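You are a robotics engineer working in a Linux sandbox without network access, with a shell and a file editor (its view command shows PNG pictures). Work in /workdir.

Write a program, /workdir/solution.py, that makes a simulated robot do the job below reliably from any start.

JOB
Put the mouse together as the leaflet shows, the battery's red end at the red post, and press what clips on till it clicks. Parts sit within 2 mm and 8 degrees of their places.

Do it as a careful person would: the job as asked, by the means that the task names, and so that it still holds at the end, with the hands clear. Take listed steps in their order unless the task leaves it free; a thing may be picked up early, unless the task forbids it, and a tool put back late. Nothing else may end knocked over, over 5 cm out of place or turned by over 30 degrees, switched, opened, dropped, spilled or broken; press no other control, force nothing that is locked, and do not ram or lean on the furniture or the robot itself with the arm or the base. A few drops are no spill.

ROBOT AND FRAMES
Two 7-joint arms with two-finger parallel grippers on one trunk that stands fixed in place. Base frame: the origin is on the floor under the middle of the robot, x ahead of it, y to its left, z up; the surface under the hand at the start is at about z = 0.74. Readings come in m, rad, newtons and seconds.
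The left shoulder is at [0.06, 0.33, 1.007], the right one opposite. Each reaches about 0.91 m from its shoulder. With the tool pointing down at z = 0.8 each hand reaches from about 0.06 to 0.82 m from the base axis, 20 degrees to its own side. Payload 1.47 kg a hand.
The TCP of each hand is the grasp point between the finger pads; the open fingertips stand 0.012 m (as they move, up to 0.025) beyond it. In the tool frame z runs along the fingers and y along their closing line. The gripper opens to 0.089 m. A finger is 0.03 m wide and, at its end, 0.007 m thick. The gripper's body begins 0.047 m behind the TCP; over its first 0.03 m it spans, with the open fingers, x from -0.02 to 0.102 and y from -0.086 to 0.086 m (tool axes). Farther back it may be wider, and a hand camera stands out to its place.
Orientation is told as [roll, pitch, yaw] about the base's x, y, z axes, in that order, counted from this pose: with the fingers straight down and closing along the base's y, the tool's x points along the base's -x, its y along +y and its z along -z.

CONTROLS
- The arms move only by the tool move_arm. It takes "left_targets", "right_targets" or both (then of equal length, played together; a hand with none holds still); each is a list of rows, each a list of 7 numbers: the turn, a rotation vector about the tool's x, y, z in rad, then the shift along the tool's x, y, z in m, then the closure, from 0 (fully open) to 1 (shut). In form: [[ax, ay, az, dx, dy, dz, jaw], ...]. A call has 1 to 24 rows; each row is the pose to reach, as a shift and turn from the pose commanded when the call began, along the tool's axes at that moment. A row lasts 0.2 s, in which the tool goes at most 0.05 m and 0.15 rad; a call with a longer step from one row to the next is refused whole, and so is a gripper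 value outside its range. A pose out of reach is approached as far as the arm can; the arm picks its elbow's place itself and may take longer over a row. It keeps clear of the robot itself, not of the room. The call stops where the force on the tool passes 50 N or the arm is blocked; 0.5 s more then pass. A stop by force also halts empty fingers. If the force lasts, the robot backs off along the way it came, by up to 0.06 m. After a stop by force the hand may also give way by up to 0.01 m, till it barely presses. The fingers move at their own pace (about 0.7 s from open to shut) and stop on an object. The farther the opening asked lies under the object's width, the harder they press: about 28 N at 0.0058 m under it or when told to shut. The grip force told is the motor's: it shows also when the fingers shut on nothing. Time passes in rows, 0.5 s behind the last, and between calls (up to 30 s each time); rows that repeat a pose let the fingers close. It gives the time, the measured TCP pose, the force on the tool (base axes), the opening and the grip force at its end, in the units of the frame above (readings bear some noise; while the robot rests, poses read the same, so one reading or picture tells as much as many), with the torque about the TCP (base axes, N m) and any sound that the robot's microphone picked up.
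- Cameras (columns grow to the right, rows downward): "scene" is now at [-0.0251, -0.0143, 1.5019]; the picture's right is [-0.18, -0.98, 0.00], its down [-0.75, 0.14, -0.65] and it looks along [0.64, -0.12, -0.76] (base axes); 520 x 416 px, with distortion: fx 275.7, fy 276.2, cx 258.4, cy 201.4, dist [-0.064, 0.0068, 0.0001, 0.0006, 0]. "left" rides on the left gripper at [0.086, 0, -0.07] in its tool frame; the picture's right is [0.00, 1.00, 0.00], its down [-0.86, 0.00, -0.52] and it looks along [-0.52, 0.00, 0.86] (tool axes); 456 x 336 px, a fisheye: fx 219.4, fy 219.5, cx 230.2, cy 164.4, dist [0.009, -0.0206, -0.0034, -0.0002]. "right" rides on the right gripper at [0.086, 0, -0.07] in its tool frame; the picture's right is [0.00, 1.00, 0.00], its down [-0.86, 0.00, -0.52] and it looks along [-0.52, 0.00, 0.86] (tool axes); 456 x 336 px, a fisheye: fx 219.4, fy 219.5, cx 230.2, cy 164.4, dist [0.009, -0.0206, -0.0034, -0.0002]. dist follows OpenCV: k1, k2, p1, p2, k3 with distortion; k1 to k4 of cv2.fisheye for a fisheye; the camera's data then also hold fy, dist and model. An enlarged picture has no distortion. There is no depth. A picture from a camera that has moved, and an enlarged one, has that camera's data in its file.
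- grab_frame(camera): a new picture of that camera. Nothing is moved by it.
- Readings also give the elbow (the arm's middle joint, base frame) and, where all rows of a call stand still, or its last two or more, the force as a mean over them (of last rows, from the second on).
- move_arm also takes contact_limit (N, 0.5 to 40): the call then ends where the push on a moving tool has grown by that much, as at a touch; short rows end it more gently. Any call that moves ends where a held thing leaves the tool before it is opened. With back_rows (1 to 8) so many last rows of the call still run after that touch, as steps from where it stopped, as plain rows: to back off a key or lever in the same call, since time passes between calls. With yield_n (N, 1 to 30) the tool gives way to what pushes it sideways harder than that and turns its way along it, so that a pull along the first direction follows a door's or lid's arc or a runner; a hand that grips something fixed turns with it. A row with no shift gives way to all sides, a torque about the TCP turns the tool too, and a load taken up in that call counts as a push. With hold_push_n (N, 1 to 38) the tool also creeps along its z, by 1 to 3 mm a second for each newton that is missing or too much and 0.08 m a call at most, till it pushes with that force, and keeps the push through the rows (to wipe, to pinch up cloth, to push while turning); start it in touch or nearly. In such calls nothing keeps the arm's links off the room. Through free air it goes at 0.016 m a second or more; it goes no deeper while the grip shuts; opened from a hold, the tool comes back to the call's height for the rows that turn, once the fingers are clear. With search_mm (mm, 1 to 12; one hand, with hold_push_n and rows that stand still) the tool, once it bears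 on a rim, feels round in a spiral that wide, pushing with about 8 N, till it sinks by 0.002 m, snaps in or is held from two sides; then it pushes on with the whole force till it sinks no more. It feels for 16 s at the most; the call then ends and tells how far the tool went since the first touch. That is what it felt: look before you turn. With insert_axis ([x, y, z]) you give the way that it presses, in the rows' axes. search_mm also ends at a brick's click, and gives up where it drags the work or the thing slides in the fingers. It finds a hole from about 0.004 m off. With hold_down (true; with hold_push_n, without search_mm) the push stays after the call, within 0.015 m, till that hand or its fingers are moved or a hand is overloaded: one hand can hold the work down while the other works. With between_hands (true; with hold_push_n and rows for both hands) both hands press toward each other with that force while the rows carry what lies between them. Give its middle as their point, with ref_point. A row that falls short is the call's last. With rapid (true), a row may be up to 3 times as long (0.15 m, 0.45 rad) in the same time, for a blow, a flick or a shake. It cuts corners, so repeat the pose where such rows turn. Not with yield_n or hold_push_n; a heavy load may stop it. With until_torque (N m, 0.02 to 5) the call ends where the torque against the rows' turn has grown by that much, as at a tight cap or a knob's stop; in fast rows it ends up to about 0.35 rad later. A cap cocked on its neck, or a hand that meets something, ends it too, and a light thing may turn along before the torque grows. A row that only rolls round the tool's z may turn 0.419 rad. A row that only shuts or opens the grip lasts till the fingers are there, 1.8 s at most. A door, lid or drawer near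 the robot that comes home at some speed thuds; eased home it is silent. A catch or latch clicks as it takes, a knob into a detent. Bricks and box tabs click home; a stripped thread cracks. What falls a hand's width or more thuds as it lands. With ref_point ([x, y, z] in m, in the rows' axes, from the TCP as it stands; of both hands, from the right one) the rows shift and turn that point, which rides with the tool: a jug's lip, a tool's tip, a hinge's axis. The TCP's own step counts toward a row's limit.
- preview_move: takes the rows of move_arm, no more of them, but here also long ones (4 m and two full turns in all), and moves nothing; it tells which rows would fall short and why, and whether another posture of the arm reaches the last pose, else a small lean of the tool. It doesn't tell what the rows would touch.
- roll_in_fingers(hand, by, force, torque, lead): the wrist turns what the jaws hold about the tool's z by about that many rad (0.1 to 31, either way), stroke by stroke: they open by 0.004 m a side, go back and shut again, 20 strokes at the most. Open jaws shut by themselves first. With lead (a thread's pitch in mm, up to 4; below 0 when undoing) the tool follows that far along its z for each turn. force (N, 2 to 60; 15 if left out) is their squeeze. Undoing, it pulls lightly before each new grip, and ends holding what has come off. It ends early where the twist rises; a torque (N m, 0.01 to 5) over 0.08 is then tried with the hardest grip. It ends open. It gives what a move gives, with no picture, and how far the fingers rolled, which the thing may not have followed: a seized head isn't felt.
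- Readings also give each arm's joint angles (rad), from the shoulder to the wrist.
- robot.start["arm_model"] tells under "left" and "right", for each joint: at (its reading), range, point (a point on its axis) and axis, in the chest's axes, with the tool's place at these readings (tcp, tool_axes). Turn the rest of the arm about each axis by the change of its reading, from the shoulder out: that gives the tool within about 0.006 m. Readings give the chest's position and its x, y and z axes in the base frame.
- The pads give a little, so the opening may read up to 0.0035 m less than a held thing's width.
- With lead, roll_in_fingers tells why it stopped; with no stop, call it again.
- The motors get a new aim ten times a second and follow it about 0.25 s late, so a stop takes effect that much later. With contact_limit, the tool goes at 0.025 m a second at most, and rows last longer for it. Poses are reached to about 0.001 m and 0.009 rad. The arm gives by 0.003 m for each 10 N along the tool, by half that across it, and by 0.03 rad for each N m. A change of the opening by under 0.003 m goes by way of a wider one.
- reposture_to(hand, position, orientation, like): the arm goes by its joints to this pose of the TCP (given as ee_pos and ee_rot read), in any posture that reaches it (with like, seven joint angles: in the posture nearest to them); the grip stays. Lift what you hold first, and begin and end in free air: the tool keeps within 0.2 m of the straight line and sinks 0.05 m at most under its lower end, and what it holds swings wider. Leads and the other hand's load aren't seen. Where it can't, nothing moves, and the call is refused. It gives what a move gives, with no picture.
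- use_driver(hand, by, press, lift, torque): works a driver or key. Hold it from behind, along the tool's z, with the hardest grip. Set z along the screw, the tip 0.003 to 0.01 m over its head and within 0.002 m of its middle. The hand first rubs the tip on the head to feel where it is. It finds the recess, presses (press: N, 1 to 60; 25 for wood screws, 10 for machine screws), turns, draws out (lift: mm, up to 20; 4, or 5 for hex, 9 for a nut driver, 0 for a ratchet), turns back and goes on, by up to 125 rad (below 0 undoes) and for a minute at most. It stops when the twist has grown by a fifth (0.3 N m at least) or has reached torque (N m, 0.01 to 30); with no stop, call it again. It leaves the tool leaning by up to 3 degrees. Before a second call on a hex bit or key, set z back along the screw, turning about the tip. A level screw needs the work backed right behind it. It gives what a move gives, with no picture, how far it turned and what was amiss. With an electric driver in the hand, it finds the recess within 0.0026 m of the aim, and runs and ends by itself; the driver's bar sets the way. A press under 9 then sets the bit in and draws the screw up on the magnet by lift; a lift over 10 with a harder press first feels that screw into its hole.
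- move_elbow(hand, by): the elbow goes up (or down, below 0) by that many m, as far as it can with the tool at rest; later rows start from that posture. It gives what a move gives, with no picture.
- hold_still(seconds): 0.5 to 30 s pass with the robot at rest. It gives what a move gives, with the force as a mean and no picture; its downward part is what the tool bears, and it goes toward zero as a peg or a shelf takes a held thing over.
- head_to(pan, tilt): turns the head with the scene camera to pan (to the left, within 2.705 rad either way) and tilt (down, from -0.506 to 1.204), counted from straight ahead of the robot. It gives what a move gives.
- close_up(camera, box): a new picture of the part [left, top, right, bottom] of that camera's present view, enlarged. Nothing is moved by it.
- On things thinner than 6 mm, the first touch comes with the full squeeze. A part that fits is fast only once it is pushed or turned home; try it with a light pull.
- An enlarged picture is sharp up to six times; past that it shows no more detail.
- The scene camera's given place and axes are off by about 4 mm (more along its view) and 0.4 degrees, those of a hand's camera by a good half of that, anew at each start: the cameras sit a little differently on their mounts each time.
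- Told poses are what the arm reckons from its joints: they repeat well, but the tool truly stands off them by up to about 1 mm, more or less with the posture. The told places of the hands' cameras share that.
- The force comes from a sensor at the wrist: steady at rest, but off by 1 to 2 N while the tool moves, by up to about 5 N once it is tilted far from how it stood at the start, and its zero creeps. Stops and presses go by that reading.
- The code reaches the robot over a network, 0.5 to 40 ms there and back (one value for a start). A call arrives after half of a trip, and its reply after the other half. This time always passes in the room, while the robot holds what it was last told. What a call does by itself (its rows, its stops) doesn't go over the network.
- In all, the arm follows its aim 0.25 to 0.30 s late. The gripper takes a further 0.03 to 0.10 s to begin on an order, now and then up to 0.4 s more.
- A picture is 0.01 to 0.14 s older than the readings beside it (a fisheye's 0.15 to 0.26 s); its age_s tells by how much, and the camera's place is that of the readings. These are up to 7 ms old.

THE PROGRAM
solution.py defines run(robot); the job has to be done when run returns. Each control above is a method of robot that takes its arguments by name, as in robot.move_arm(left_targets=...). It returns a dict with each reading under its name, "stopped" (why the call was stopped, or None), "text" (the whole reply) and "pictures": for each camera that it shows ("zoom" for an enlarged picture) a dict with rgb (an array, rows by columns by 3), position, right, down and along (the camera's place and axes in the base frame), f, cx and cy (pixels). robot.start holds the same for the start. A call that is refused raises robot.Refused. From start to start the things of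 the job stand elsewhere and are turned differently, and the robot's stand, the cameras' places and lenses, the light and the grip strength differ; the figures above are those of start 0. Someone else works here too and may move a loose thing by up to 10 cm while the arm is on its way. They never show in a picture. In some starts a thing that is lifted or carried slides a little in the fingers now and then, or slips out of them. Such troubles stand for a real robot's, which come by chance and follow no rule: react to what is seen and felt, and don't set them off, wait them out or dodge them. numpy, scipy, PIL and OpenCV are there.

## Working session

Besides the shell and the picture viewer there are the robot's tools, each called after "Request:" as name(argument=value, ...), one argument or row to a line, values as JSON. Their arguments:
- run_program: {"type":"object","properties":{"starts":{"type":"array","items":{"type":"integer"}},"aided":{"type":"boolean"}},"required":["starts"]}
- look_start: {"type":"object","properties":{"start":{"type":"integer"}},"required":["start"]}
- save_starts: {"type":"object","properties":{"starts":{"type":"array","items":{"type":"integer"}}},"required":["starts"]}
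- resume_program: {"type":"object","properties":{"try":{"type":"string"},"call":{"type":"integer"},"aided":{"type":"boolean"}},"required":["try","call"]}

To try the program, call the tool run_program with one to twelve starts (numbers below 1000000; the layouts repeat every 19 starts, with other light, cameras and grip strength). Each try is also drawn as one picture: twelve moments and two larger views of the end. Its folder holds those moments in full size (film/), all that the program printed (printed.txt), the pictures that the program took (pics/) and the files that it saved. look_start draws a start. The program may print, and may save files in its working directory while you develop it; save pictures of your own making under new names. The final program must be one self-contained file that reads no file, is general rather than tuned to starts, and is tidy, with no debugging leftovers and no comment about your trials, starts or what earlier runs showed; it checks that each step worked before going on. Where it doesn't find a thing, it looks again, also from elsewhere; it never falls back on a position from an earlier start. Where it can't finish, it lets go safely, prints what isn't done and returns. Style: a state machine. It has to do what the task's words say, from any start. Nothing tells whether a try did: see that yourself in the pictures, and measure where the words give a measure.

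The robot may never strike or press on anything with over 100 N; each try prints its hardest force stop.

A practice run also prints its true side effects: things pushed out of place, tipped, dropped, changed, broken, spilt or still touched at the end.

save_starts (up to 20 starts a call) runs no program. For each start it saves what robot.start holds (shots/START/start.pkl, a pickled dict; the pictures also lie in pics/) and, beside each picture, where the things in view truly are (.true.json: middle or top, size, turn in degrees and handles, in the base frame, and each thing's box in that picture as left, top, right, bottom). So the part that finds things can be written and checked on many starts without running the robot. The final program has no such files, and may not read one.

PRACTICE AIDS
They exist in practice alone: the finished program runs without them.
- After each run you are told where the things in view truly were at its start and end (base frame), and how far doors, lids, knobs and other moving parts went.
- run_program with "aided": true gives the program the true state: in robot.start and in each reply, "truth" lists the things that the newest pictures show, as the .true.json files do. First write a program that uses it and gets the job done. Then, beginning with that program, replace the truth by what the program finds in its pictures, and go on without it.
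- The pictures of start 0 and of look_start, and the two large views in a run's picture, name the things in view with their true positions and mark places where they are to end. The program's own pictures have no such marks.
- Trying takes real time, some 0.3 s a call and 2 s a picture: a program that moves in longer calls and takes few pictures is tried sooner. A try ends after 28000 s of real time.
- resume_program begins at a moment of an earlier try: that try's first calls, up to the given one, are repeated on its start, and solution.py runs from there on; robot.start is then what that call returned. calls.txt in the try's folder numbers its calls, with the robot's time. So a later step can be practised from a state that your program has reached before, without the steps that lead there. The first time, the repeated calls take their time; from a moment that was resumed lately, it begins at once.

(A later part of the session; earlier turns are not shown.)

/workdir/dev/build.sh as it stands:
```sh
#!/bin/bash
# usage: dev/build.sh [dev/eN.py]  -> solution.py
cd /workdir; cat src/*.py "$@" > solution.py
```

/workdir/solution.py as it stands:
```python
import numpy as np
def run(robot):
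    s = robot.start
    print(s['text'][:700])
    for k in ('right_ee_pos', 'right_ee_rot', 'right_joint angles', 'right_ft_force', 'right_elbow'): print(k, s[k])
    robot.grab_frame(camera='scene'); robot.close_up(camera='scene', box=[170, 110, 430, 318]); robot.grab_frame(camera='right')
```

```bash
cd /workdir; dev/build.sh; python -m py_compile solution.py && echo ok; python -m pyflakes solution.py 2>/dev/null | head; diff -ru dev/src_048 src | head -220; cat dev/wrap.py
```

```text
ok
diff -ru dev/src_048/b_models.py src/b_models.py
--- dev/src_048/b_models.py	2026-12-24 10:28:42.884394338 +0000
+++ src/b_models.py	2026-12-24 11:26:10.732455457 +0000
@@ -11,6 +11,7 @@
     'brass': ((-0.08, 0.35), (-1.40, -0.50), (-0.8, 0.8)),
     'green': ((-0.90, -0.48), (-0.60, -0.32), (-0.7, 0.3)),
     'grey': ((-0.05, 0.04), (-0.01, 0.07), (-0.7, 0.3)),
+    'dark grey': ((-0.06, 0.03), (-0.10, 0.05), (-1.1, 0.15)),
     'white': ((-0.06, 0.05), (-0.18, 0.01), (-0.35, 0.8)),
     'black': ((-0.12, 0.10), (-0.16, 0.12), (-3.0, -0.9)),
 }
@@ -209,7 +210,7 @@
 WHEEL = Kind('scroll wheel', [turned([(9.4, -3.3), (9.8, -2.9), (10, -2.35), (10, 2.35), (9.8, 2.9), (9.4, 3.3)], count=36, pose=ON_EDGE),
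                               turned([(1.5, -6.9), (1.5, 6.9)], 1, count=12, pose=ON_EDGE)],
              [apply(ON_EDGE, ring(circle(7.9), z)) for z in (3.3, -3.3)],
-             paints=['grey'], downs=UPRIGHT + [(0, 1, -0.45)], axis=EY, folds=12, flip=EZ,
+             paints=['dark grey'], downs=UPRIGHT + [(0, 1, -0.45)], axis=EY, folds=12, flip=EZ,
              pinches=[Pinch(EY, [apply(ON_EDGE, ring(circle(9.3), z)) for z in (3.3, -3.3)]), pinch(EX, 10, 2.7, 0)])
 BUTTON = Kind('speed button', [rounded(6.55, 7.25, 2.1, [(0, 0), (0, 7.2), (0.4, 7.6), (0, 8), (0, 23.05), (1.05, 24.1)])],
               [ring(oblong(4.4, 5.9), 0)], paints=['white'], downs=ALL_SIDES, folds=2,
diff -ru dev/src_048/d_vision.py src/d_vision.py
--- dev/src_048/d_vision.py	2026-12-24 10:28:42.884296318 +0000
+++ src/d_vision.py	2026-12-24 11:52:28.139639685 +0000
@@ -102,6 +102,13 @@
         for point in points[self.within(self.pixels(points))]:
             cv2.circle(self.telling, np.round(self.pixels(point)).astype(int), int(3 + self.scale(point)), 0.3, -1)
 
+    def changes(self, earlier):
+        """A mask of where the picture differs from an earlier one that was taken from the same place."""
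+        grid = (np.mgrid[:self.size[0], :self.size[1]].T - self.centre) * earlier.focal / self.focal + earlier.centre
+        difference = blurred(self.image - sampled(earlier.image, grid), 2)
+        differs = (np.linalg.norm(difference, axis=2) > 40) & earlier.within(grid, 8)
+        return cv2.dilate(differs.astype('f4'), np.ones((15, 15)))
+
     def paint(self, name):
         """How well each pixel matches a paint, from 0 to 1."""
         if name not in self.paints:
@@ -247,8 +254,8 @@
     return found
 
 
-def hot_spots(kind, view, scale, mask, count):
-    """Pixels where a part's paint stands out or meets with edges of more than one direction."""
+def hot_spots(kind, view, scale, mask, count, any_paint=True):
+    """Pixels where a part's paint stands out, or where edges of more than one direction meet, on that paint or on any."""
     size = 0.45 * kind.mesh.radius * scale
     shrink = min(1., 3 / size)
 
@@ -262,7 +269,7 @@
     paint = np.max([view.paint(name) for name in kind.paints], 0)
     own = np.max([view.paint(name) for name in kind.paints if name != 'black'], 0)
     spots = []
-    for heat in ((soft(own) - 0.7 * soft(own, 3 * size)) * corners ** 0.2, soft(paint) * corners ** 0.7):
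+    for heat in ((soft(own) - 0.7 * soft(own, 3 * size)) * corners ** 0.2, soft(paint) * corners ** 0.7, corners * any_paint):
         rows, columns = np.nonzero((heat == cv2.dilate(heat, np.ones((5, 5)))) & (heat > 0.005))
         order = np.argsort(-heat[rows, columns])[:count]
         spots += [spot for spot in (np.c_[columns, rows][order] + 0.5) / shrink - 0.5
diff -ru dev/src_048/f_looking.py src/f_looking.py
--- dev/src_048/f_looking.py	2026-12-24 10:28:42.884351198 +0000
+++ src/f_looking.py	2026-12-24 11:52:28.140950014 +0000
@@ -173,11 +173,16 @@
             arm.set_jaw(opening, rest=5)
             view = self.hand_view(arm, apply(arm.pose, (0, 0, tip_of(opening) - 10)), opening / 2 + 14)
             sights += [(view, FINGER, finger) for finger in finger_poses(arm.pose, arm.opening)]
-        base, change = fit_mount(sights, world.base.pose, world.screens(world.base))
-        arm.mount = arm.mount @ change
-        if min(judge(BASE, base, [view]).score for view in views) < 0:
-            arm.mount = MOUNT
-            raise Failure(f'the {arm.side} camera does not show the base as expected')
+        base, mount = world.base.pose, arm.mount
+        for _ in range(2):
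+            screens = [(mesh, base @ inverse(world.base.pose) @ pose) for mesh, pose in world.screens(world.base)]
+            base, change = fit_mount(sights, base, screens)
+            mount = mount @ change
+        for view in views:
+            seen = fit(BASE.mesh, base, [view], (1, 1, 1, 1e-4, 1e-4, 1e-4), (4, 3, 3))
+            if judge(BASE, seen, [view]).score < 0 or BASE.apart(seen, base)[0] > 2:
+                raise Failure(f'the {arm.side} camera does not show the base as expected')
+        arm.mount = mount
         if self.calibrated:
             arm.bias = world.base.pose[:3, 3] - base[:3, 3]
             arm.aim = moved(arm.aim, arm.bias)
@@ -195,10 +200,10 @@
 
     def __init__(self, rig, pilot, eyes):
         self.rig, self.pilot, self.eyes, self.world = rig, pilot, eyes, None
-        self.lens, self.glances = rig.readings['pictures']['scene'], []
+        self.lens, self.first_view, self.glances = rig.readings['pictures']['scene'], None, []
 
     def find_station(self):
-        """Turns the head to the project board; the world as that shows it, and the view."""
+        """Turns the head to the project board, and sets up the world as that shows it."""
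         size = np.array(self.lens['rgb'].shape[1::-1])
         for pan, tilt in itertools.product((0, -0.5, 0.5), (0.87, 0.65)):
             self.eyes.head_to(pan, tilt)
@@ -209,7 +214,8 @@
                 station = board_in(view)
                 if station is not None:
                     self.world = self.pilot.world = World(station, leaflet_in(view, station))
-                    return view
+                    self.first_view = view
+                    return
         raise Failure('the project board is not to be seen')
 
     def overview(self, station, margin):
@@ -224,22 +230,25 @@
         return self.eyes.scene_view([(*corner, *(corner + tile)) for corner in itertools.product(*lines)])
 
     def survey(self, parts, view):
-        """Gives each of the parts its likeliest pose in a view from the head."""
-        world = self.world
+        """Gives each of the parts its likeliest pose in a view from the head; a thing that has newly come to lie there counts more."""
+        world, scale, changes = self.world, view.scale(self.world.station[:3, 3]), view.changes(self.first_view)
         view.discount(PROJECT_BOARD.mesh, world.station)
         view.discount(LEAFLET, world.leaflet_pose)
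         for part in parts:
             part.pose = None
         for part in sorted(parts, key=lambda part: self.ORDER.index(part.kind)):
-            kind, mask = part.kind, world.open_ground(view, part, world.fixtures[1:] if part.absent else ())
+            kind, guesses = part.kind, []
             if kind in ON_STANDS and not part.absent:
                 part.pose = world.station @ ON_STANDS[kind]
                 continue
-            for spot in part.absent:
-                cv2.circle(mask, view.pixels(spot).astype(int), int(kind.mesh.radius * view.scale(spot)), 0, -1)
-            pixels = hot_spots(kind, view, view.scale(world.station[:3, 3]), mask, 8)
-            guesses = world.search(part, [view], pixels, 1.5)
-            part.pose = guesses[0].pose if guesses else None
+            ground = world.open_ground(view, part)
+            grounds = [(world.open_ground(view, part, world.fixtures[1:]), 0), (ground * changes, 2)] if part.absent else [(ground, 0)]
+            for mask, bonus in grounds:
+                for spot in part.absent:
+                    cv2.circle(mask, view.pixels(spot).astype(int), int(kind.mesh.radius * view.scale(spot)), 0, -1)
+                found = world.search(part, [view], hot_spots(kind, view, scale, mask, 8, bonus > 0), 1.5)
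+                guesses += [Guess(guess.pose, guess.score + bonus) for guess in found]
+            part.pose = ranked(guesses)[0].pose if guesses else None
 
     def look_round(self, part, places, half, seat):
         """Gives a part its likeliest pose in views that the hands take of some places; it may lie on the mouse."""
@@ -325,7 +334,7 @@
     """The pose of the base and the change of a camera's mount that fit views of the base and of the fingers."""
     spreads = np.r_[20, 20, 20, 0.002, 0.002, 0.02, 4, 4, 4, 0.01, 0.01, 0.01, np.full(3 * len(sights), 0.15)]
     drift, mount = np.zeros(len(spreads)), np.eye(4)
-    drift[12:] = np.ravel([slide(view, mesh, base, (), 14) if pose is None else slide(view, mesh, pose, view.screens, 4)
+    drift[12:] = np.ravel([slide(view, mesh, base, (), 30) if pose is None else slide(view, mesh, pose, view.screens, 4)
                            for view, mesh, pose in sights])
     for reach in (7, 6, 5, 4, 3, 3):
         found = []
diff -ru dev/src_048/i_job.py src/i_job.py
--- dev/src_048/i_job.py	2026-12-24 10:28:42.884324218 +0000
+++ src/i_job.py	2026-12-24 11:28:47.823885950 +0000
@@ -83,10 +83,10 @@
 
     def get_ready(self):
         self.pilot.start()
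-        view = self.scout.find_station()
+        self.scout.find_station()
         self.world = self.scout.world
         self.world.parts, self.planner = [step.part for step in self.steps], Planner(self.world, self.rig.arms)
-        self.scout.survey(self.world.parts, view)
+        self.scout.survey(self.world.parts, self.scout.first_view)
         return self.calibrate
 
     def calibrate(self):


# ---- dev only
import pickle, time, traceback
np.set_printoptions(suppress=True, precision=2, linewidth=200)
LOG = []
T0 = time.time()
def pack(v): return dict(jpg=cv2.imencode('.jpg', np.clip(v.rgb * .8, 0, 255).astype('u1'), [1, 96, cv2.IMWRITE_JPEG_SAMPLING_FACTOR, cv2.IMWRITE_JPEG_SAMPLING_FACTOR_444])[1], focal=v.focal, centre=v.centre, pose=v.pose.copy(), fingers=[p for _, p in v.screens])
def wstate(w): return None if w is None else dict(station=w.station, leaflet=w.leaflet, base=w.base.pose, parts=[(p.kind.name, p.pose) for p in w.parts])
import builtins
NOTES = open('notes.txt', 'w')
def note(*a): builtins.print('[%4.0f]' % (time.time() - T0), *a, flush=True, file=NOTES)
def print(*a): note('!!!', *a); CTX['said'] = CTX.get('said', []) + [' '.join(map(str, a))]
CTX = dict(tag='', calls=0)
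Assembly.done = property(lambda m: next((i for i, s in enumerate(m.steps) if not s.part.seated), 13))
def _patch():
    hv, sv, call = Eyes.hand_view, Eyes.scene_view, Rig.call
    def hand_view(self, arm, point, half):
        v = hv(self, arm, point, half)
        LOG.append(dict(tag=CTX['tag'], call=CTX['calls'], side=arm.side, tool=arm.pose, opening=arm.opening, point=point, world=wstate(self.pilot.world), truth=self.rig.readings.get('truth'), **pack(v))); return v
    def scene_view(self, boxes):
        v = sv(self, boxes); LOG.append(dict(tag='scene', call=CTX['calls'], world=wstate(self.pilot.world), truth=self.rig.readings.get('truth'), **pack(v))); return v
    def call2(self, control, **a):
        r = call(self, control, **a); CTX['calls'] += 1
        if r.get('heard') or 'heard' in r['text']: note('   call', CTX['calls'], 'heard', repr(r.get('heard')))
        if r['stopped'] and 'changed by as much' not in r['stopped']: note('   call', CTX['calls'], 'stopped:', r['stopped'])
        return r
    Eyes.hand_view, Eyes.scene_view, Rig.call = hand_view, scene_view, call2
_patch()
def save_log(): pickle.dump(LOG, open('log.pkl', 'wb'))
def local(w, pose):
    q = inverse(w.station) @ pose
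    return '%s e%s' % (q[:3, 3], np.round(Rotation.from_matrix(q[:3, :3]).as_euler('xyz') / DEG, 1))
KIND = {k.name: k for k in list(globals().values()) if isinstance(k, Kind)}
SNAPS = {}
def snapshot(m, state):
    if m.world is None or m.hands.load: return
    SNAPS[CTX['calls']] = dict(state=state, world=wstate(m.world), done=m.done, arms=[(a.mount, a.bias, a.aim, a.jaw) for a in m.rig.arms],
        out=m.pilot.out and m.pilot.out.side, gains={k: list(v) for k, v in m.eyes.mats.items()}, clicks=m.rig.clicks, fix=m.eyes.scene_fix, first=CTX.setdefault('first', pack(m.scout.first_view)) if 'first' not in CTX else CTX['first'], cal=[a.side for a in m.eyes.calibrated])
def resumed(robot, run, call):
    s = int(run.split('start')[1]); now = dict(robot.start); first = pickle.load(open(f'/workdir/shots/{s % 19}/start.pkl', 'rb'))
    D = pickle.load(open(f'/workdir/runs/{run}/snaps.pkl', 'rb')); S = D[call]; CTX['calls'] = call; SNAPS.update({k: v for k, v in D.items() if k == 'start' or k < call})
    class R:
        start = {**D['start'], **{k: v for k, v in now.items() if k not in ('pictures', 'chest position', 'chest axes', 'arm_model')}}
        def __getattr__(self, n): return getattr(robot, n)
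    m = Assembly(R()); w = World(S['world']['station'], S['world']['leaflet']); w.parts = [x.part for x in m.steps]
    w.base.pose = S['world']['base']
    for i, (p, (_, q)) in enumerate(zip(w.parts, S['world']['parts'])): p.pose = q; p.seated = i < S['done']
    for a, v in zip(m.rig.arms, S['arms']): a.mount, a.bias, a.aim, a.jaw = v
    m.world = m.scout.world = m.pilot.world = w; m.planner = Planner(w, m.rig.arms); side = {a.side: a for a in m.rig.arms}
    m.pilot.out = side.get(S['out']); m.eyes.scene_fix, m.eyes.calibrated = S['fix'], [side[x] for x in S['cal']]
    m.eyes.mats.update({k: v if isinstance(v, list) else [MAT_COLOUR / v] for k, v in S['gains'].items()}); m.rig.clicks = S.get('clicks', len(m.clips_done))
    m.step = m.steps[m.done] if m.done < 13 else None
    if 'first' in S: l = S['first']; m.scout.first_view = View((cv2.imdecode(l['jpg'], 1) / .8).astype('f4'), l['focal'], l['centre'], l['pose'].copy())
    return m, getattr(m, S['state'])
def say(t, m):
    a, b = t.source @ t.held, t.target @ t.held
    return '%s>%s c%.1f w%.1f lean %.0f/%.0f gaps %s lift %.0f' % (t.arm.side[0], 'SEAT' if t.site is m.site else ('rim' if t.site.support else 'mat') + str(np.round(-t.target[2, :3], 1)), t.cost, t.width, np.arccos(min(1, -a[2, 2])) / DEG, np.arccos(min(1, -b[2, 2])) / DEG, t.gaps, t.target[2, 3] - t.site.rest[2, 3])
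def nearest(arm):
    m = CTX['m']; w = m.world; load = m.hands.load; out = []; boxes = np.concatenate([finger_boxes(arm.opening, arm.opening), hand_boxes(arm.opening)]); S = inverse(w.station)
    best = (99, '', None, 0)
    for t in w.things():
        if np.linalg.norm(t.middle - arm.pose[:3, 3]) > 150 or (m.step and t is m.part and not load): continue
        P = apply(t.pose, t.kind.cloud); q = apply(inverse(arm.pose), P)
        for i, (lo, hi) in enumerate(boxes):
            e = np.maximum(lo - q, q - hi); d = np.linalg.norm(np.maximum(e, 0), axis=1) + np.minimum(e.max(1), 0)
            if d.min() < best[0]: best = (d.min(), t.kind.name, apply(S, P[d.argmin()]), i)
    c = apply(arm.pose, finger_corners(arm.opening)); out.append('floor %.1f' % (c[:, 2] - w.floor(c)).min())
    if best[0] < 3: out.append('finger %.1f %s %s box%d' % (best[0], best[1], np.round(best[2], 1), best[3]))
    return ' '.join(out)
def _patch2():
    def state(name):
        f = getattr(Assembly, name)
        @functools.wraps(f)
        def g(m):
            CTX['tag'] = '%d %s' % (m.done, name); n = len(LOG); c = CTX['calls']
            if name in ('next_step', 'locate', 'find', 'recover', 'check'): snapshot(m, name)
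            if name == 'next_step': note('=== step', m.done, m.steps[m.done].part.kind.name if m.done < 13 else '', 'call', c, 'MB', __import__('resource').getrusage(0).ru_maxrss // 1024); save_log()
            if name == 'next_step' and m.done >= CTX.get('stop', 99): return None
            if name == 'next_step' and CTX.get('all'): return locate_all(m)
            try: nxt = f(m)
            except Failure: raise
            except Exception: note('!!! BUG', traceback.format_exc()); raise
            if name == 'plan' and nxt == m.take: note('  plan', say(m.transfer, m))
            if name == 'calibrate':
                for a in m.rig.arms: d = inverse(MOUNT) @ a.mount; note('cal', a.side, d[:3, 3], rotvec(d) / DEG, a.bias, m.world.station[:3, 3], rotvec(m.world.station) / DEG)
            return nxt
        setattr(Assembly, name, g)
    for name in ('get_ready', 'calibrate', 'next_step', 'find', 'locate', 'plan', 'shove', 'take', 'carry', 'place', 'check', 'review', 'press', 'clip_again', 'recover', 'give_up', 'finish'):
        if hasattr(Assembly, name): state(name)
    sight, run, locate, inspect, refined = Hands.sight, Arm.run, Scout.locate, Scout.inspect, World.refined
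    def refined2(*a):
        g = refined(*a); CTX['best'][len(a[2])] = max(CTX['best'].get(len(a[2]), -9), round(float(g.score), 1)); return g
    def looked(f):
        def g(self, p, *a):
            n = len(LOG); CTX['best'] = {}; ok = f(self, p, *a); w = self.world
            if f is locate: note('  located' if ok else '  NOT located', p.kind.name, CTX['best'], local(w, p.pose), 'gap %.2f' % w.gap_under(p.kind, p.pose))
            else: a = [CTX['m'].step.place(w)]; q = p.kind.nearest(p.pose, a[0]); R = w.station[:3, :3]; note('  inspected' if ok else '  NOT inspected', CTX['best'], (p.middle - apply(a[0], p.kind.mesh.centre)) @ R, rotvec(q @ inverse(a[0])) @ R / DEG)
            for l in LOG[n:]: l['fit'] = (p.kind.name, p.pose)
            return ok
        return g
    CTX['best'] = {}; World.refined, Scout.locate, Scout.inspect = staticmethod(refined2), looked(locate), looked(inspect)
    def sight2(self, arm, thing, pose, *a, **k):
        g = sight(self, arm, thing, pose, *a, **k); c = thing.kind.mesh.centre; w = self.pilot.world
        R = arm.pose[:3, :3] if self.load and thing is self.load.part else w.station[:3, :3]
        note('    sight', CTX['tag'], thing.kind.name, 'score %.1f' % g.score, 'shift', (apply(g.pose, c) - apply(pose, c)) @ R, 'turn', rotvec(g.pose @ inverse(pose)) @ R / DEG, 'open %.1f' % arm.opening)
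        LOG[-1]['fit'] = (thing.kind.name, g.pose); LOG[-1]['prior'] = pose; return g
    def run2(self, poses, *a, **k):
        r = run(self, poses, *a, **k)
        if 'contact_limit' in k:
            R = CTX['m'].world.station[:3, :3]; note('      touch' if r else '      free ', CTX['calls'], 'miss', (self.pose[:3, 3] - poses[-1][:3, 3]) @ R, 'F', self.force @ R, k['contact_limit'], nearest(self))
        return r
    shove = Hands.shove
    def shove2(self, part, sh):
        R = CTX['m'].world.station[:3, :3]; note('  shove', sh.arm.side, sh.sweep @ R, 'z', sh.start[:3, 2] @ R, 'y', sh.start[:3, 1] @ R); return shove(self, part, sh)
    Hands.sight, Arm.run, Hands.shove = sight2, run2, shove2
    astray, glance, travel = Scout.astray, Scout.glance, Pilot.travel
    def astray2(self, part):
        g = refined(part.kind, part.pose, self.glances, self.world.screens(part)); d, a = part.kind.apart(g.pose, part.pose)
        note('      review', part.kind.name, '%.1f %.1f %.0f' % (g.score, d, a / DEG)); return astray(self, part)
    def glance2(self, arm):
        v, yaw = glance(self, arm); b = self.world.base; c = arm.pose @ arm.mount
        note('      glance', (apply(v.pose @ inverse(c), b.middle) - b.middle) @ self.world.station[:3, :3], '%.1f' % judge(BASE, b.pose, [v], self.world.screens(b)).score, 'yaw %.1f of %.1f' % (yaw / DEG, rotvec(inverse(self.world.station) @ b.pose)[2] / DEG))
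        LOG[-1]['pose'] = v.pose; LOG[-2]['pose'] = v.pose; return v, yaw
    raise_elbow = Arm.raise_elbow
    def raise_elbow2(self):
        e = 1000 * self.reading('elbow'); off = np.linalg.norm(e - self.forward(self.solve(self.aim)[0])[2][0, 3]); c = CTX['calls']; raise_elbow(self)
        S = CTX.setdefault('elbow', dict(n=0, off=0, y=0)); S['n'] += CTX['calls'] - c; S['off'] = max(S['off'], round(off)); S['y'] = min(S['y'], round(e[1]))
    Arm.raise_elbow = raise_elbow2
    Scout.astray, Scout.glance = astray2, glance2
_patch2()
def _patch3():
    glide = Arm.glide
    def glide2(self, poses, rest=0):
        m = CTX.get('m'); D = CTX.setdefault('drops', collections.Counter())
        if 'rng' not in CTX: CTX['rng'] = np.random.default_rng([CTX.get('seed', 0), *np.abs(1e4 * self.reading('ee_pos')).astype(int)])
        R = CTX['rng']
        if m and m.hands.load and 'carry' in CTX['tag'] and len(poses) > 1 and D[m.done] < CTX.get('most', 2) and m.done in CTX.get('parts', range(13)) and R.random() < CTX.get('drop', 0):
            D[m.done] += 1; k = int(len(poses) * R.uniform(*CTX.get('span', (0, 1))))
            if k: glide(self, poses[:k])
            jaw, self.jaw = self.jaw, min(self.opening + 6, 88); self.run(poses[k:k + 2], rest=2); self.jaw = jaw; self.run([self.aim], rest=2)
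            note('  DROP at', local(m.world, self.pose @ inverse(m.hands.load.held))); truth(m, m.part.kind.name.split()[-1])
            raise Failure('injected drop')
        return glide(self, poses, rest)
    Arm.glide = glide2
_patch3()
def truth(m, *names):
    T = m.rig.call('grab_frame', camera='scene').get('truth') or []
    note('   truth', *['%s %s y%s t%s' % (t['name'].split()[-1][:4], t['centre'], t['yaw'], t['tilt']) for t in T if any(n in t['name'] for n in names)])
def save_log():
    pickle.dump(LOG, open('log.pkl', 'wb')); pickle.dump(SNAPS, open('snaps.pkl', 'wb'))
def locate_all(m):
    for i, p in sorted(enumerate(m.world.parts), key=lambda e: e[1].middle[1] if e[1].pose is not None else 0):
        if p.kind in ON_STANDS: continue
        CTX['tag'] = '%d all' % i; was = p.pose
        try:
            if p.pose is None: note('UNSEEN', p.kind.name); continue
            if m.scout.locate(p):
                d, a = p.kind.apart(p.pose, was)
                if d > 4 or a > 0.4: note('     survey was off by %.1f mm %.0f deg' % (d, a / DEG))
        except Failure as f: note('FAIL', p.kind.name, f)
    m.pilot.park(); snapshot(m, 'next_step'); note('snapshot', CTX['calls'])
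def run(robot):
    try:
        if RESUME: m, state = resumed(robot, *RESUME)
        else: m, state = Assembly(robot), None; SNAPS['start'] = dict(robot.start)
        CTX['m'] = m; CTX['do'](m) if 'do' in CTX else m.run(state)
        LOG.append(dict(tag='end', world=wstate(m.world)))
    except Exception: traceback.print_exc(file=NOTES); builtins.print(traceback.format_exc()[-400:])
    builtins.print(len(CTX.get('said', [])), CTX.get('said', [''])[-1])
    save_log(); note('end, cpu %.0f' % time.process_time(), CTX.get('elbow'))
RESUME = None
```

```bash
cd /workdir; cat src/c_arm.py
```

```text
# ---------------------------------------------------------------- arms

FULL_OPENING = 88.7
PARKING = (370., 400., 1000.)
MOUNT = frame(rot(EY * -31.14 * DEG) @ rot(EZ * 90 * DEG), (85.67, 0, -70.29))
FINGERS_DOWN = np.diag([1., -1., -1.])
WRIST_BEHIND, WRIST_OFFSET, STRETCH = 247., 76., 648.
EASY_JOINTS = [-3, -3, -3, -3, -2, 0.3, -2.75], [3, 3, 3, 3, 2, 3, 2.75]
PAD_HALF, PAD_SETBACK, PAD_LENGTH = 15., 2., 36.
FINGER = Mesh([prism(oblong(14.8, 19, y=-19.8, corner=2.7), -2.1, 0, pose=ON_EDGE),
               prism(oblong(16, 20.65, y=-20.35, corner=3.3), -7.1, -2.1, pose=ON_EDGE),
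               block(-7.5, 7.5, 7.1, 14.3, -60, -10, UNSEEN)])


class Failure(Exception):
    """A step did not work; the state machine decides what to do about it."""


def tip_of(opening):
    """How far the fingertips stand beyond the TCP."""
    return np.sqrt(55 ** 2 - (opening / 2 - 9) ** 2) - 29.7


def both_sides(boxes):
    """Boxes given as (half length in x, from y, to y, from z, to z) and their mirror images, as pairs of corners."""
    return np.array([[(-x, min(side * y0, side * y1), z0), (x, max(side * y0, side * y1), z1)]
                     for x, y0, y1, z0, z1 in boxes for side in (1, -1)])


def finger_boxes(narrow, wide):
    """The room that the fingers' plates and ribs take while they move between two openings."""
    tip, inner, outer = tip_of(np.clip(18, narrow, wide)), narrow / 2, wide / 2
    return both_sides([(15, inner, outer + 7.1, tip - 42, tip), (15.7, inner + 2, outer + 7.1, tip - 42, tip - 0.7),
                       (7.5, inner + 7, outer + 13.3, tip - 60, tip - 7.7)])


def finger_corners(opening):
    """The points of the fingers that touch a floor first."""
    plate = oblong(15.7, 20, y=-20, corner=3.3)[:10]
    layers = [(plate, 2.1), (plate, 7.1), (oblong(14.3, 0, y=-1.5)[:2], 0), (oblong(7.5, 0, y=-7.7)[:2], 13.3)]
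    return np.array([(x, side * (opening / 2 + y), tip_of(opening) + z) for outline, y in layers for x, z in outline for side in (1, -1)])


def hand_boxes(opening):
    """The room that the links, the body, the camera and the wrist take."""
    tip, half = tip_of(opening), opening / 2
    links = both_sides([(9, half, half + 24, tip - 60, tip - 36), (9, half, half + 38, tip - 70, tip - 47)])
    knuckles = 60 + 0.31 * opening
    return np.concatenate([links, [[(-10, -knuckles, -100), (10, knuckles, -36 - 0.2 * opening)],
                                   [(-25, -52, -100), (25, 52, -47)], [(-38, -52, -150), (38, 52, -100)],
                                   [(-56, -16, -118), (0, 16, -80)], [(70, -16, -100), (108, 16, -62)],
                                   [(0, -16, -130), (90, 16, -85)], [(-40, -40, -290), (40, 40, -150)]]])


def corners_of(boxes):
    return np.concatenate([np.where(choice, boxes[:, 0], boxes[:, 1]) for choice in itertools.product((0, 1), repeat=3)])


def finger_poses(tool, opening):
    return [tool @ turn(EZ, side) @ shift(0, opening / 2, tip_of(opening)) for side in (0, np.pi)]


def tool_axes(heading, lean=(0, 0, 0)):
    """Fingers down with the camera toward the heading, then leant by a rotation vector."""
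    return rot(lean) @ rot(EZ * heading) @ FINGERS_DOWN


class Rig:
    """The robot's controls, its latest readings and how many clips it has heard to close and not to open again."""

    def __init__(self, robot):
        self.robot, self.readings, self.clicks = robot, dict(robot.start), 0
        self.arms = [Arm(self, 'left'), Arm(self, 'right')]

    def call(self, control, **arguments):
        try:
            reply = getattr(self.robot, control)(**arguments)
        except self.robot.Refused as refusal:
            raise Failure(f'{control} was refused: {refusal}')
        self.readings.update(reply)
        heard = str(reply.get('heard'))
        self.clicks += heard.count('snap') + heard.count('click') - heard.count('pop')
        return reply


class Arm:
    """One arm: its kinematics, its moves and its gripper."""

    def __init__(self, rig, side):
        self.rig, self.side, self.sign = rig, side, 1 if side == 'left' else -1
        start = rig.readings
        model, chest = start['arm_model'][side], np.array(start['chest axes']).T
        chest = frame(chest, 1000 * np.array(start['chest position']))
        self.zero, self.limits = np.array(model['at']), np.array(model['range'])
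        self.pivots = apply(chest, 1000 * np.array(model['point']))
        self.axes = unit(np.array(model['axis']) @ chest[:3, :3].T)
        tool = Rotation.from_matrix(np.array(model['tool_axes']).T).as_matrix()
        self.tool = chest @ frame(tool, 1000 * np.array(model['tcp']))
        self.shoulder = apply(chest, (60, 330 * self.sign, 0))
        self.lens = start['pictures'][side]
        self.mount, self.bias = MOUNT, np.zeros(3)
        self.aim, self.jaw = self.pose, self.opening

    def reading(self, name):
        return np.array(self.rig.readings[f'{self.side}_{name}'], float)

    @property
    def pose(self):
        axes = Rotation.from_euler('xyz', self.reading('ee_rot')).as_matrix() @ np.diag([-1., 1., -1.])
        return frame(axes, 1000 * self.reading('ee_pos') + self.bias)

    @property
    def opening(self):
        return 1000 * float(self.reading('opening'))

    @property
    def force(self):
        return self.reading('ft_force')

    def forward(self, joints):
        """For rows of joint angles: the tool's axes and place, and a point on each joint's axis with its direction."""
        turned, place, pivots, axes = np.tile(np.eye(3), (len(joints), 1, 1)), np.zeros((len(joints), 3)), [], []
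        for pivot, axis, angle in zip(self.pivots, self.axes, (joints - self.zero).T):
            pivots.append(turned @ pivot + place)
            axes.append(turned @ axis)
            turned = turned @ Rotation.from_rotvec(np.outer(angle, axis)).as_matrix()
            place = pivots[-1] - turned @ pivot
        return turned @ self.tool[:3, :3], turned @ self.tool[:3, 3] + place, np.stack(pivots, 1), np.stack(axes, 1)

    def attitude(self, pose):
        """The tool's lean, and its spin counted from where the camera faces away from the shoulder."""
        lean = turn_between(-EZ, pose[:3, 2])
        x = rot(-lean) @ pose[:3, 0]
        return lean, wrap(np.arctan2(x[1], x[0]) - self.bearing(pose[:3, 3] - WRIST_BEHIND * pose[:3, 2]))

    def bearing(self, point):
        return np.arctan2(point[1] - self.shoulder[1], point[0] - self.shoulder[0])

    def posed(self, position, lean, spin):
        wrist = position + WRIST_BEHIND * rot(lean) @ EZ
        return frame(tool_axes(self.bearing(wrist) + spin, lean), position)

    def slack(self, pose):
        """How much farther the arm could stretch at this pose."""
        span = pose[:3, 3] - WRIST_BEHIND * pose[:3, 2] - self.shoulder
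        along = span @ pose[:3, 2]
        return STRETCH - np.hypot(along, np.sqrt(max(span @ span - along ** 2, 0)) - WRIST_OFFSET)

    def solve(self, poses):
        """Joint angles of the natural, elbow-up posture at each pose, and whether the arm can take it beside the parked one."""
        poses = np.reshape(poses, (-1, 4, 4))
        joints = np.array([[-self.sign * self.bearing(pose[:3, 3] - WRIST_BEHIND * pose[:3, 2]), 0.4, 0, 1.6, 0, 1.2,
                            self.sign * self.attitude(pose)[1]] for pose in poses]).reshape(-1, 7)
        busy, solved = np.array([self.slack(pose) > 2 for pose in poses], bool), np.zeros(len(poses), bool)
        for _ in range(40):
            if not busy.any():
                break
            turned, place, pivots, axes = self.forward(joints[busy])
            twist = Rotation.from_matrix(poses[busy, :3, :3] @ turned.transpose(0, 2, 1)).as_rotvec()
            miss = np.c_[poses[busy, :3, 3] - place, 250 * twist]
            columns = np.concatenate([np.cross(axes, place[:, None] - pivots), 250 * axes], 2)
            change = (columns @ np.linalg.solve(columns.transpose(0, 2, 1) @ columns + 60 * np.eye(6), miss[..., None]))[..., 0]
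            joints[busy] += change * 0.4 / np.maximum(np.abs(change).max(1, keepdims=True), 0.4)
            solved[busy] = np.linalg.norm(miss, axis=1) < 1
            busy &= ~solved
        low, high = np.maximum(self.limits[:, 0] + 0.2, EASY_JOINTS[0]), np.minimum(self.limits[:, 1] - 0.2, EASY_JOINTS[1])
        parked = np.multiply(PARKING, (1, -self.sign, 1))
        apart = [np.linalg.norm((poses[:, :3, 3] - back * poses[:, :3, 2] - parked)[:, :2], axis=1) for back in (0, WRIST_BEHIND)]
        return joints, solved & ((joints > low) & (joints < high)).all(1) & (np.min(apart, 0) > 230)

    def within_reach(self, pose, slack=10):
        """The pose, drawn toward the shoulder as far as is needed to reach it."""
        while self.slack(pose) < slack:
            pose = moved(pose, 3 * unit((self.shoulder - pose[:3, 3]) * [1, 1, 0]))
        return pose

    def boxes(self, pose, opening):
        """The boxes that hold the hand and the last joint but one, in the tool's frame."""
        toward = WRIST_OFFSET * unit(apply(inverse(pose), self.shoulder + 250 * EZ)[:2])
        joint = np.array([*toward, -WRIST_BEHIND])
        return np.concatenate([finger_boxes(opening, opening), hand_boxes(opening), [[joint - 48, joint + 48]]])

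    def run(self, poses, stride=40., rest=0, **options):
        """Go through the poses in straight rows; the reason if the arm was stopped, else None."""
        rows, previous = [], self.aim
        for pose in poses:
            count = max(np.linalg.norm(pose[:3, 3] - previous[:3, 3]) / stride,
                        angle_of(inverse(previous) @ pose) / (0.13 * min(stride / 20, 1)), 1)
            rows += [blend(previous, pose, share) for share in np.linspace(0, 1, int(np.ceil(count)) + 1)[1:]]
            previous = pose
        rows += [previous] * rest
        closure = float(np.clip(1 - self.jaw / FULL_OPENING, 0, 1))
        for first in range(0, len(rows), 24):
            batch = rows[first:first + 24]
            steps = [inverse(self.aim) @ pose for pose in batch]
            targets = [[*map(float, rotvec(step)), *map(float, step[:3, 3] / 1000), closure] for step in steps]
            reply = self.rig.call('move_arm', **{f'{self.side}_targets': targets}, **options)
            self.aim = frame(rot(rotvec(batch[-1])), batch[-1][:3, 3])
            short = np.linalg.norm(self.aim[:3, 3] - self.pose[:3, 3]) > 6 + 0.4 * np.linalg.norm(self.force)
            if reply['stopped'] or short:
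                self.aim = self.pose
                return reply['stopped'] or 'the arm fell short'
        if rest and not options:
            self.aim = blend(self.aim, self.pose, 0.5)  # what is commanded is not told, so it is gauged from the readings
        return None

    def go(self, *poses, **options):
        reason = self.run(poses, **options)
        if reason:
            raise Failure(f'{self.side} arm: {reason}')

    def way(self, start, goal, spin=None):
        """Poses from start to goal that turn the wrist the way round which its last joint allows."""
        (lean0, spin0), (lean1, spin1) = self.attitude(start), self.attitude(goal)
        spin0 = spin0 if spin is None else spin + wrap(spin0 - spin)
        count = 1 + int(max(np.linalg.norm(goal[:3, 3] - start[:3, 3]) / 36,
                            (abs(spin1 - spin0) + np.linalg.norm(lean1 - lean0)) / 0.11))
        return [self.posed(start[:3, 3] + k * (goal[:3, 3] - start[:3, 3]), lean0 + k * (lean1 - lean0),
                           spin0 + k * (spin1 - spin0)) for k in np.arange(1, count + 1) / count]

    @property
    def spin(self):
        return self.sign * self.reading('joint angles')[6]

    def raise_elbow(self):
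        """The arm leaves its elbow wherever it has drifted; it belongs up, where it is clear of the room."""
        natural = self.forward(self.solve(self.aim)[0])[2][0, 3]
        for _ in range(4):
            off = np.linalg.norm(1000 * self.reading('elbow') - natural)
            if off > 30:
                self.rig.call('move_elbow', hand=self.side, by=0.3)
            if np.linalg.norm(1000 * self.reading('elbow') - natural) > off - 8:
                return

    def glide(self, poses, rest=0):
        """Follows a long way through free air, with the elbow kept up."""
        self.raise_elbow()
        for stretch in np.array_split(poses, 1 + len(poses) // 8):
            self.go(*stretch)
            self.raise_elbow()
        if rest:
            self.go(self.aim, rest=rest - 1)

    def set_jaw(self, opening, rest=1):
        self.jaw = min(opening, FULL_OPENING)
        self.go(self.aim, rest=rest)

    def settle(self, pose, axes=np.eye(3), within=0.3):
        """Goes to a pose; the joints move in steps, so the aim is varied until the reading is near along the axes."""
        for k, dither in enumerate(all_round(6)):
            if np.linalg.norm(axes @ (self.pose[:3, 3] - pose[:3, 3])) < within + 0.08 * k:
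                return
            self.go(moved(pose, 0.3 * dither * (k > 0)), stride=15, rest=2)
```

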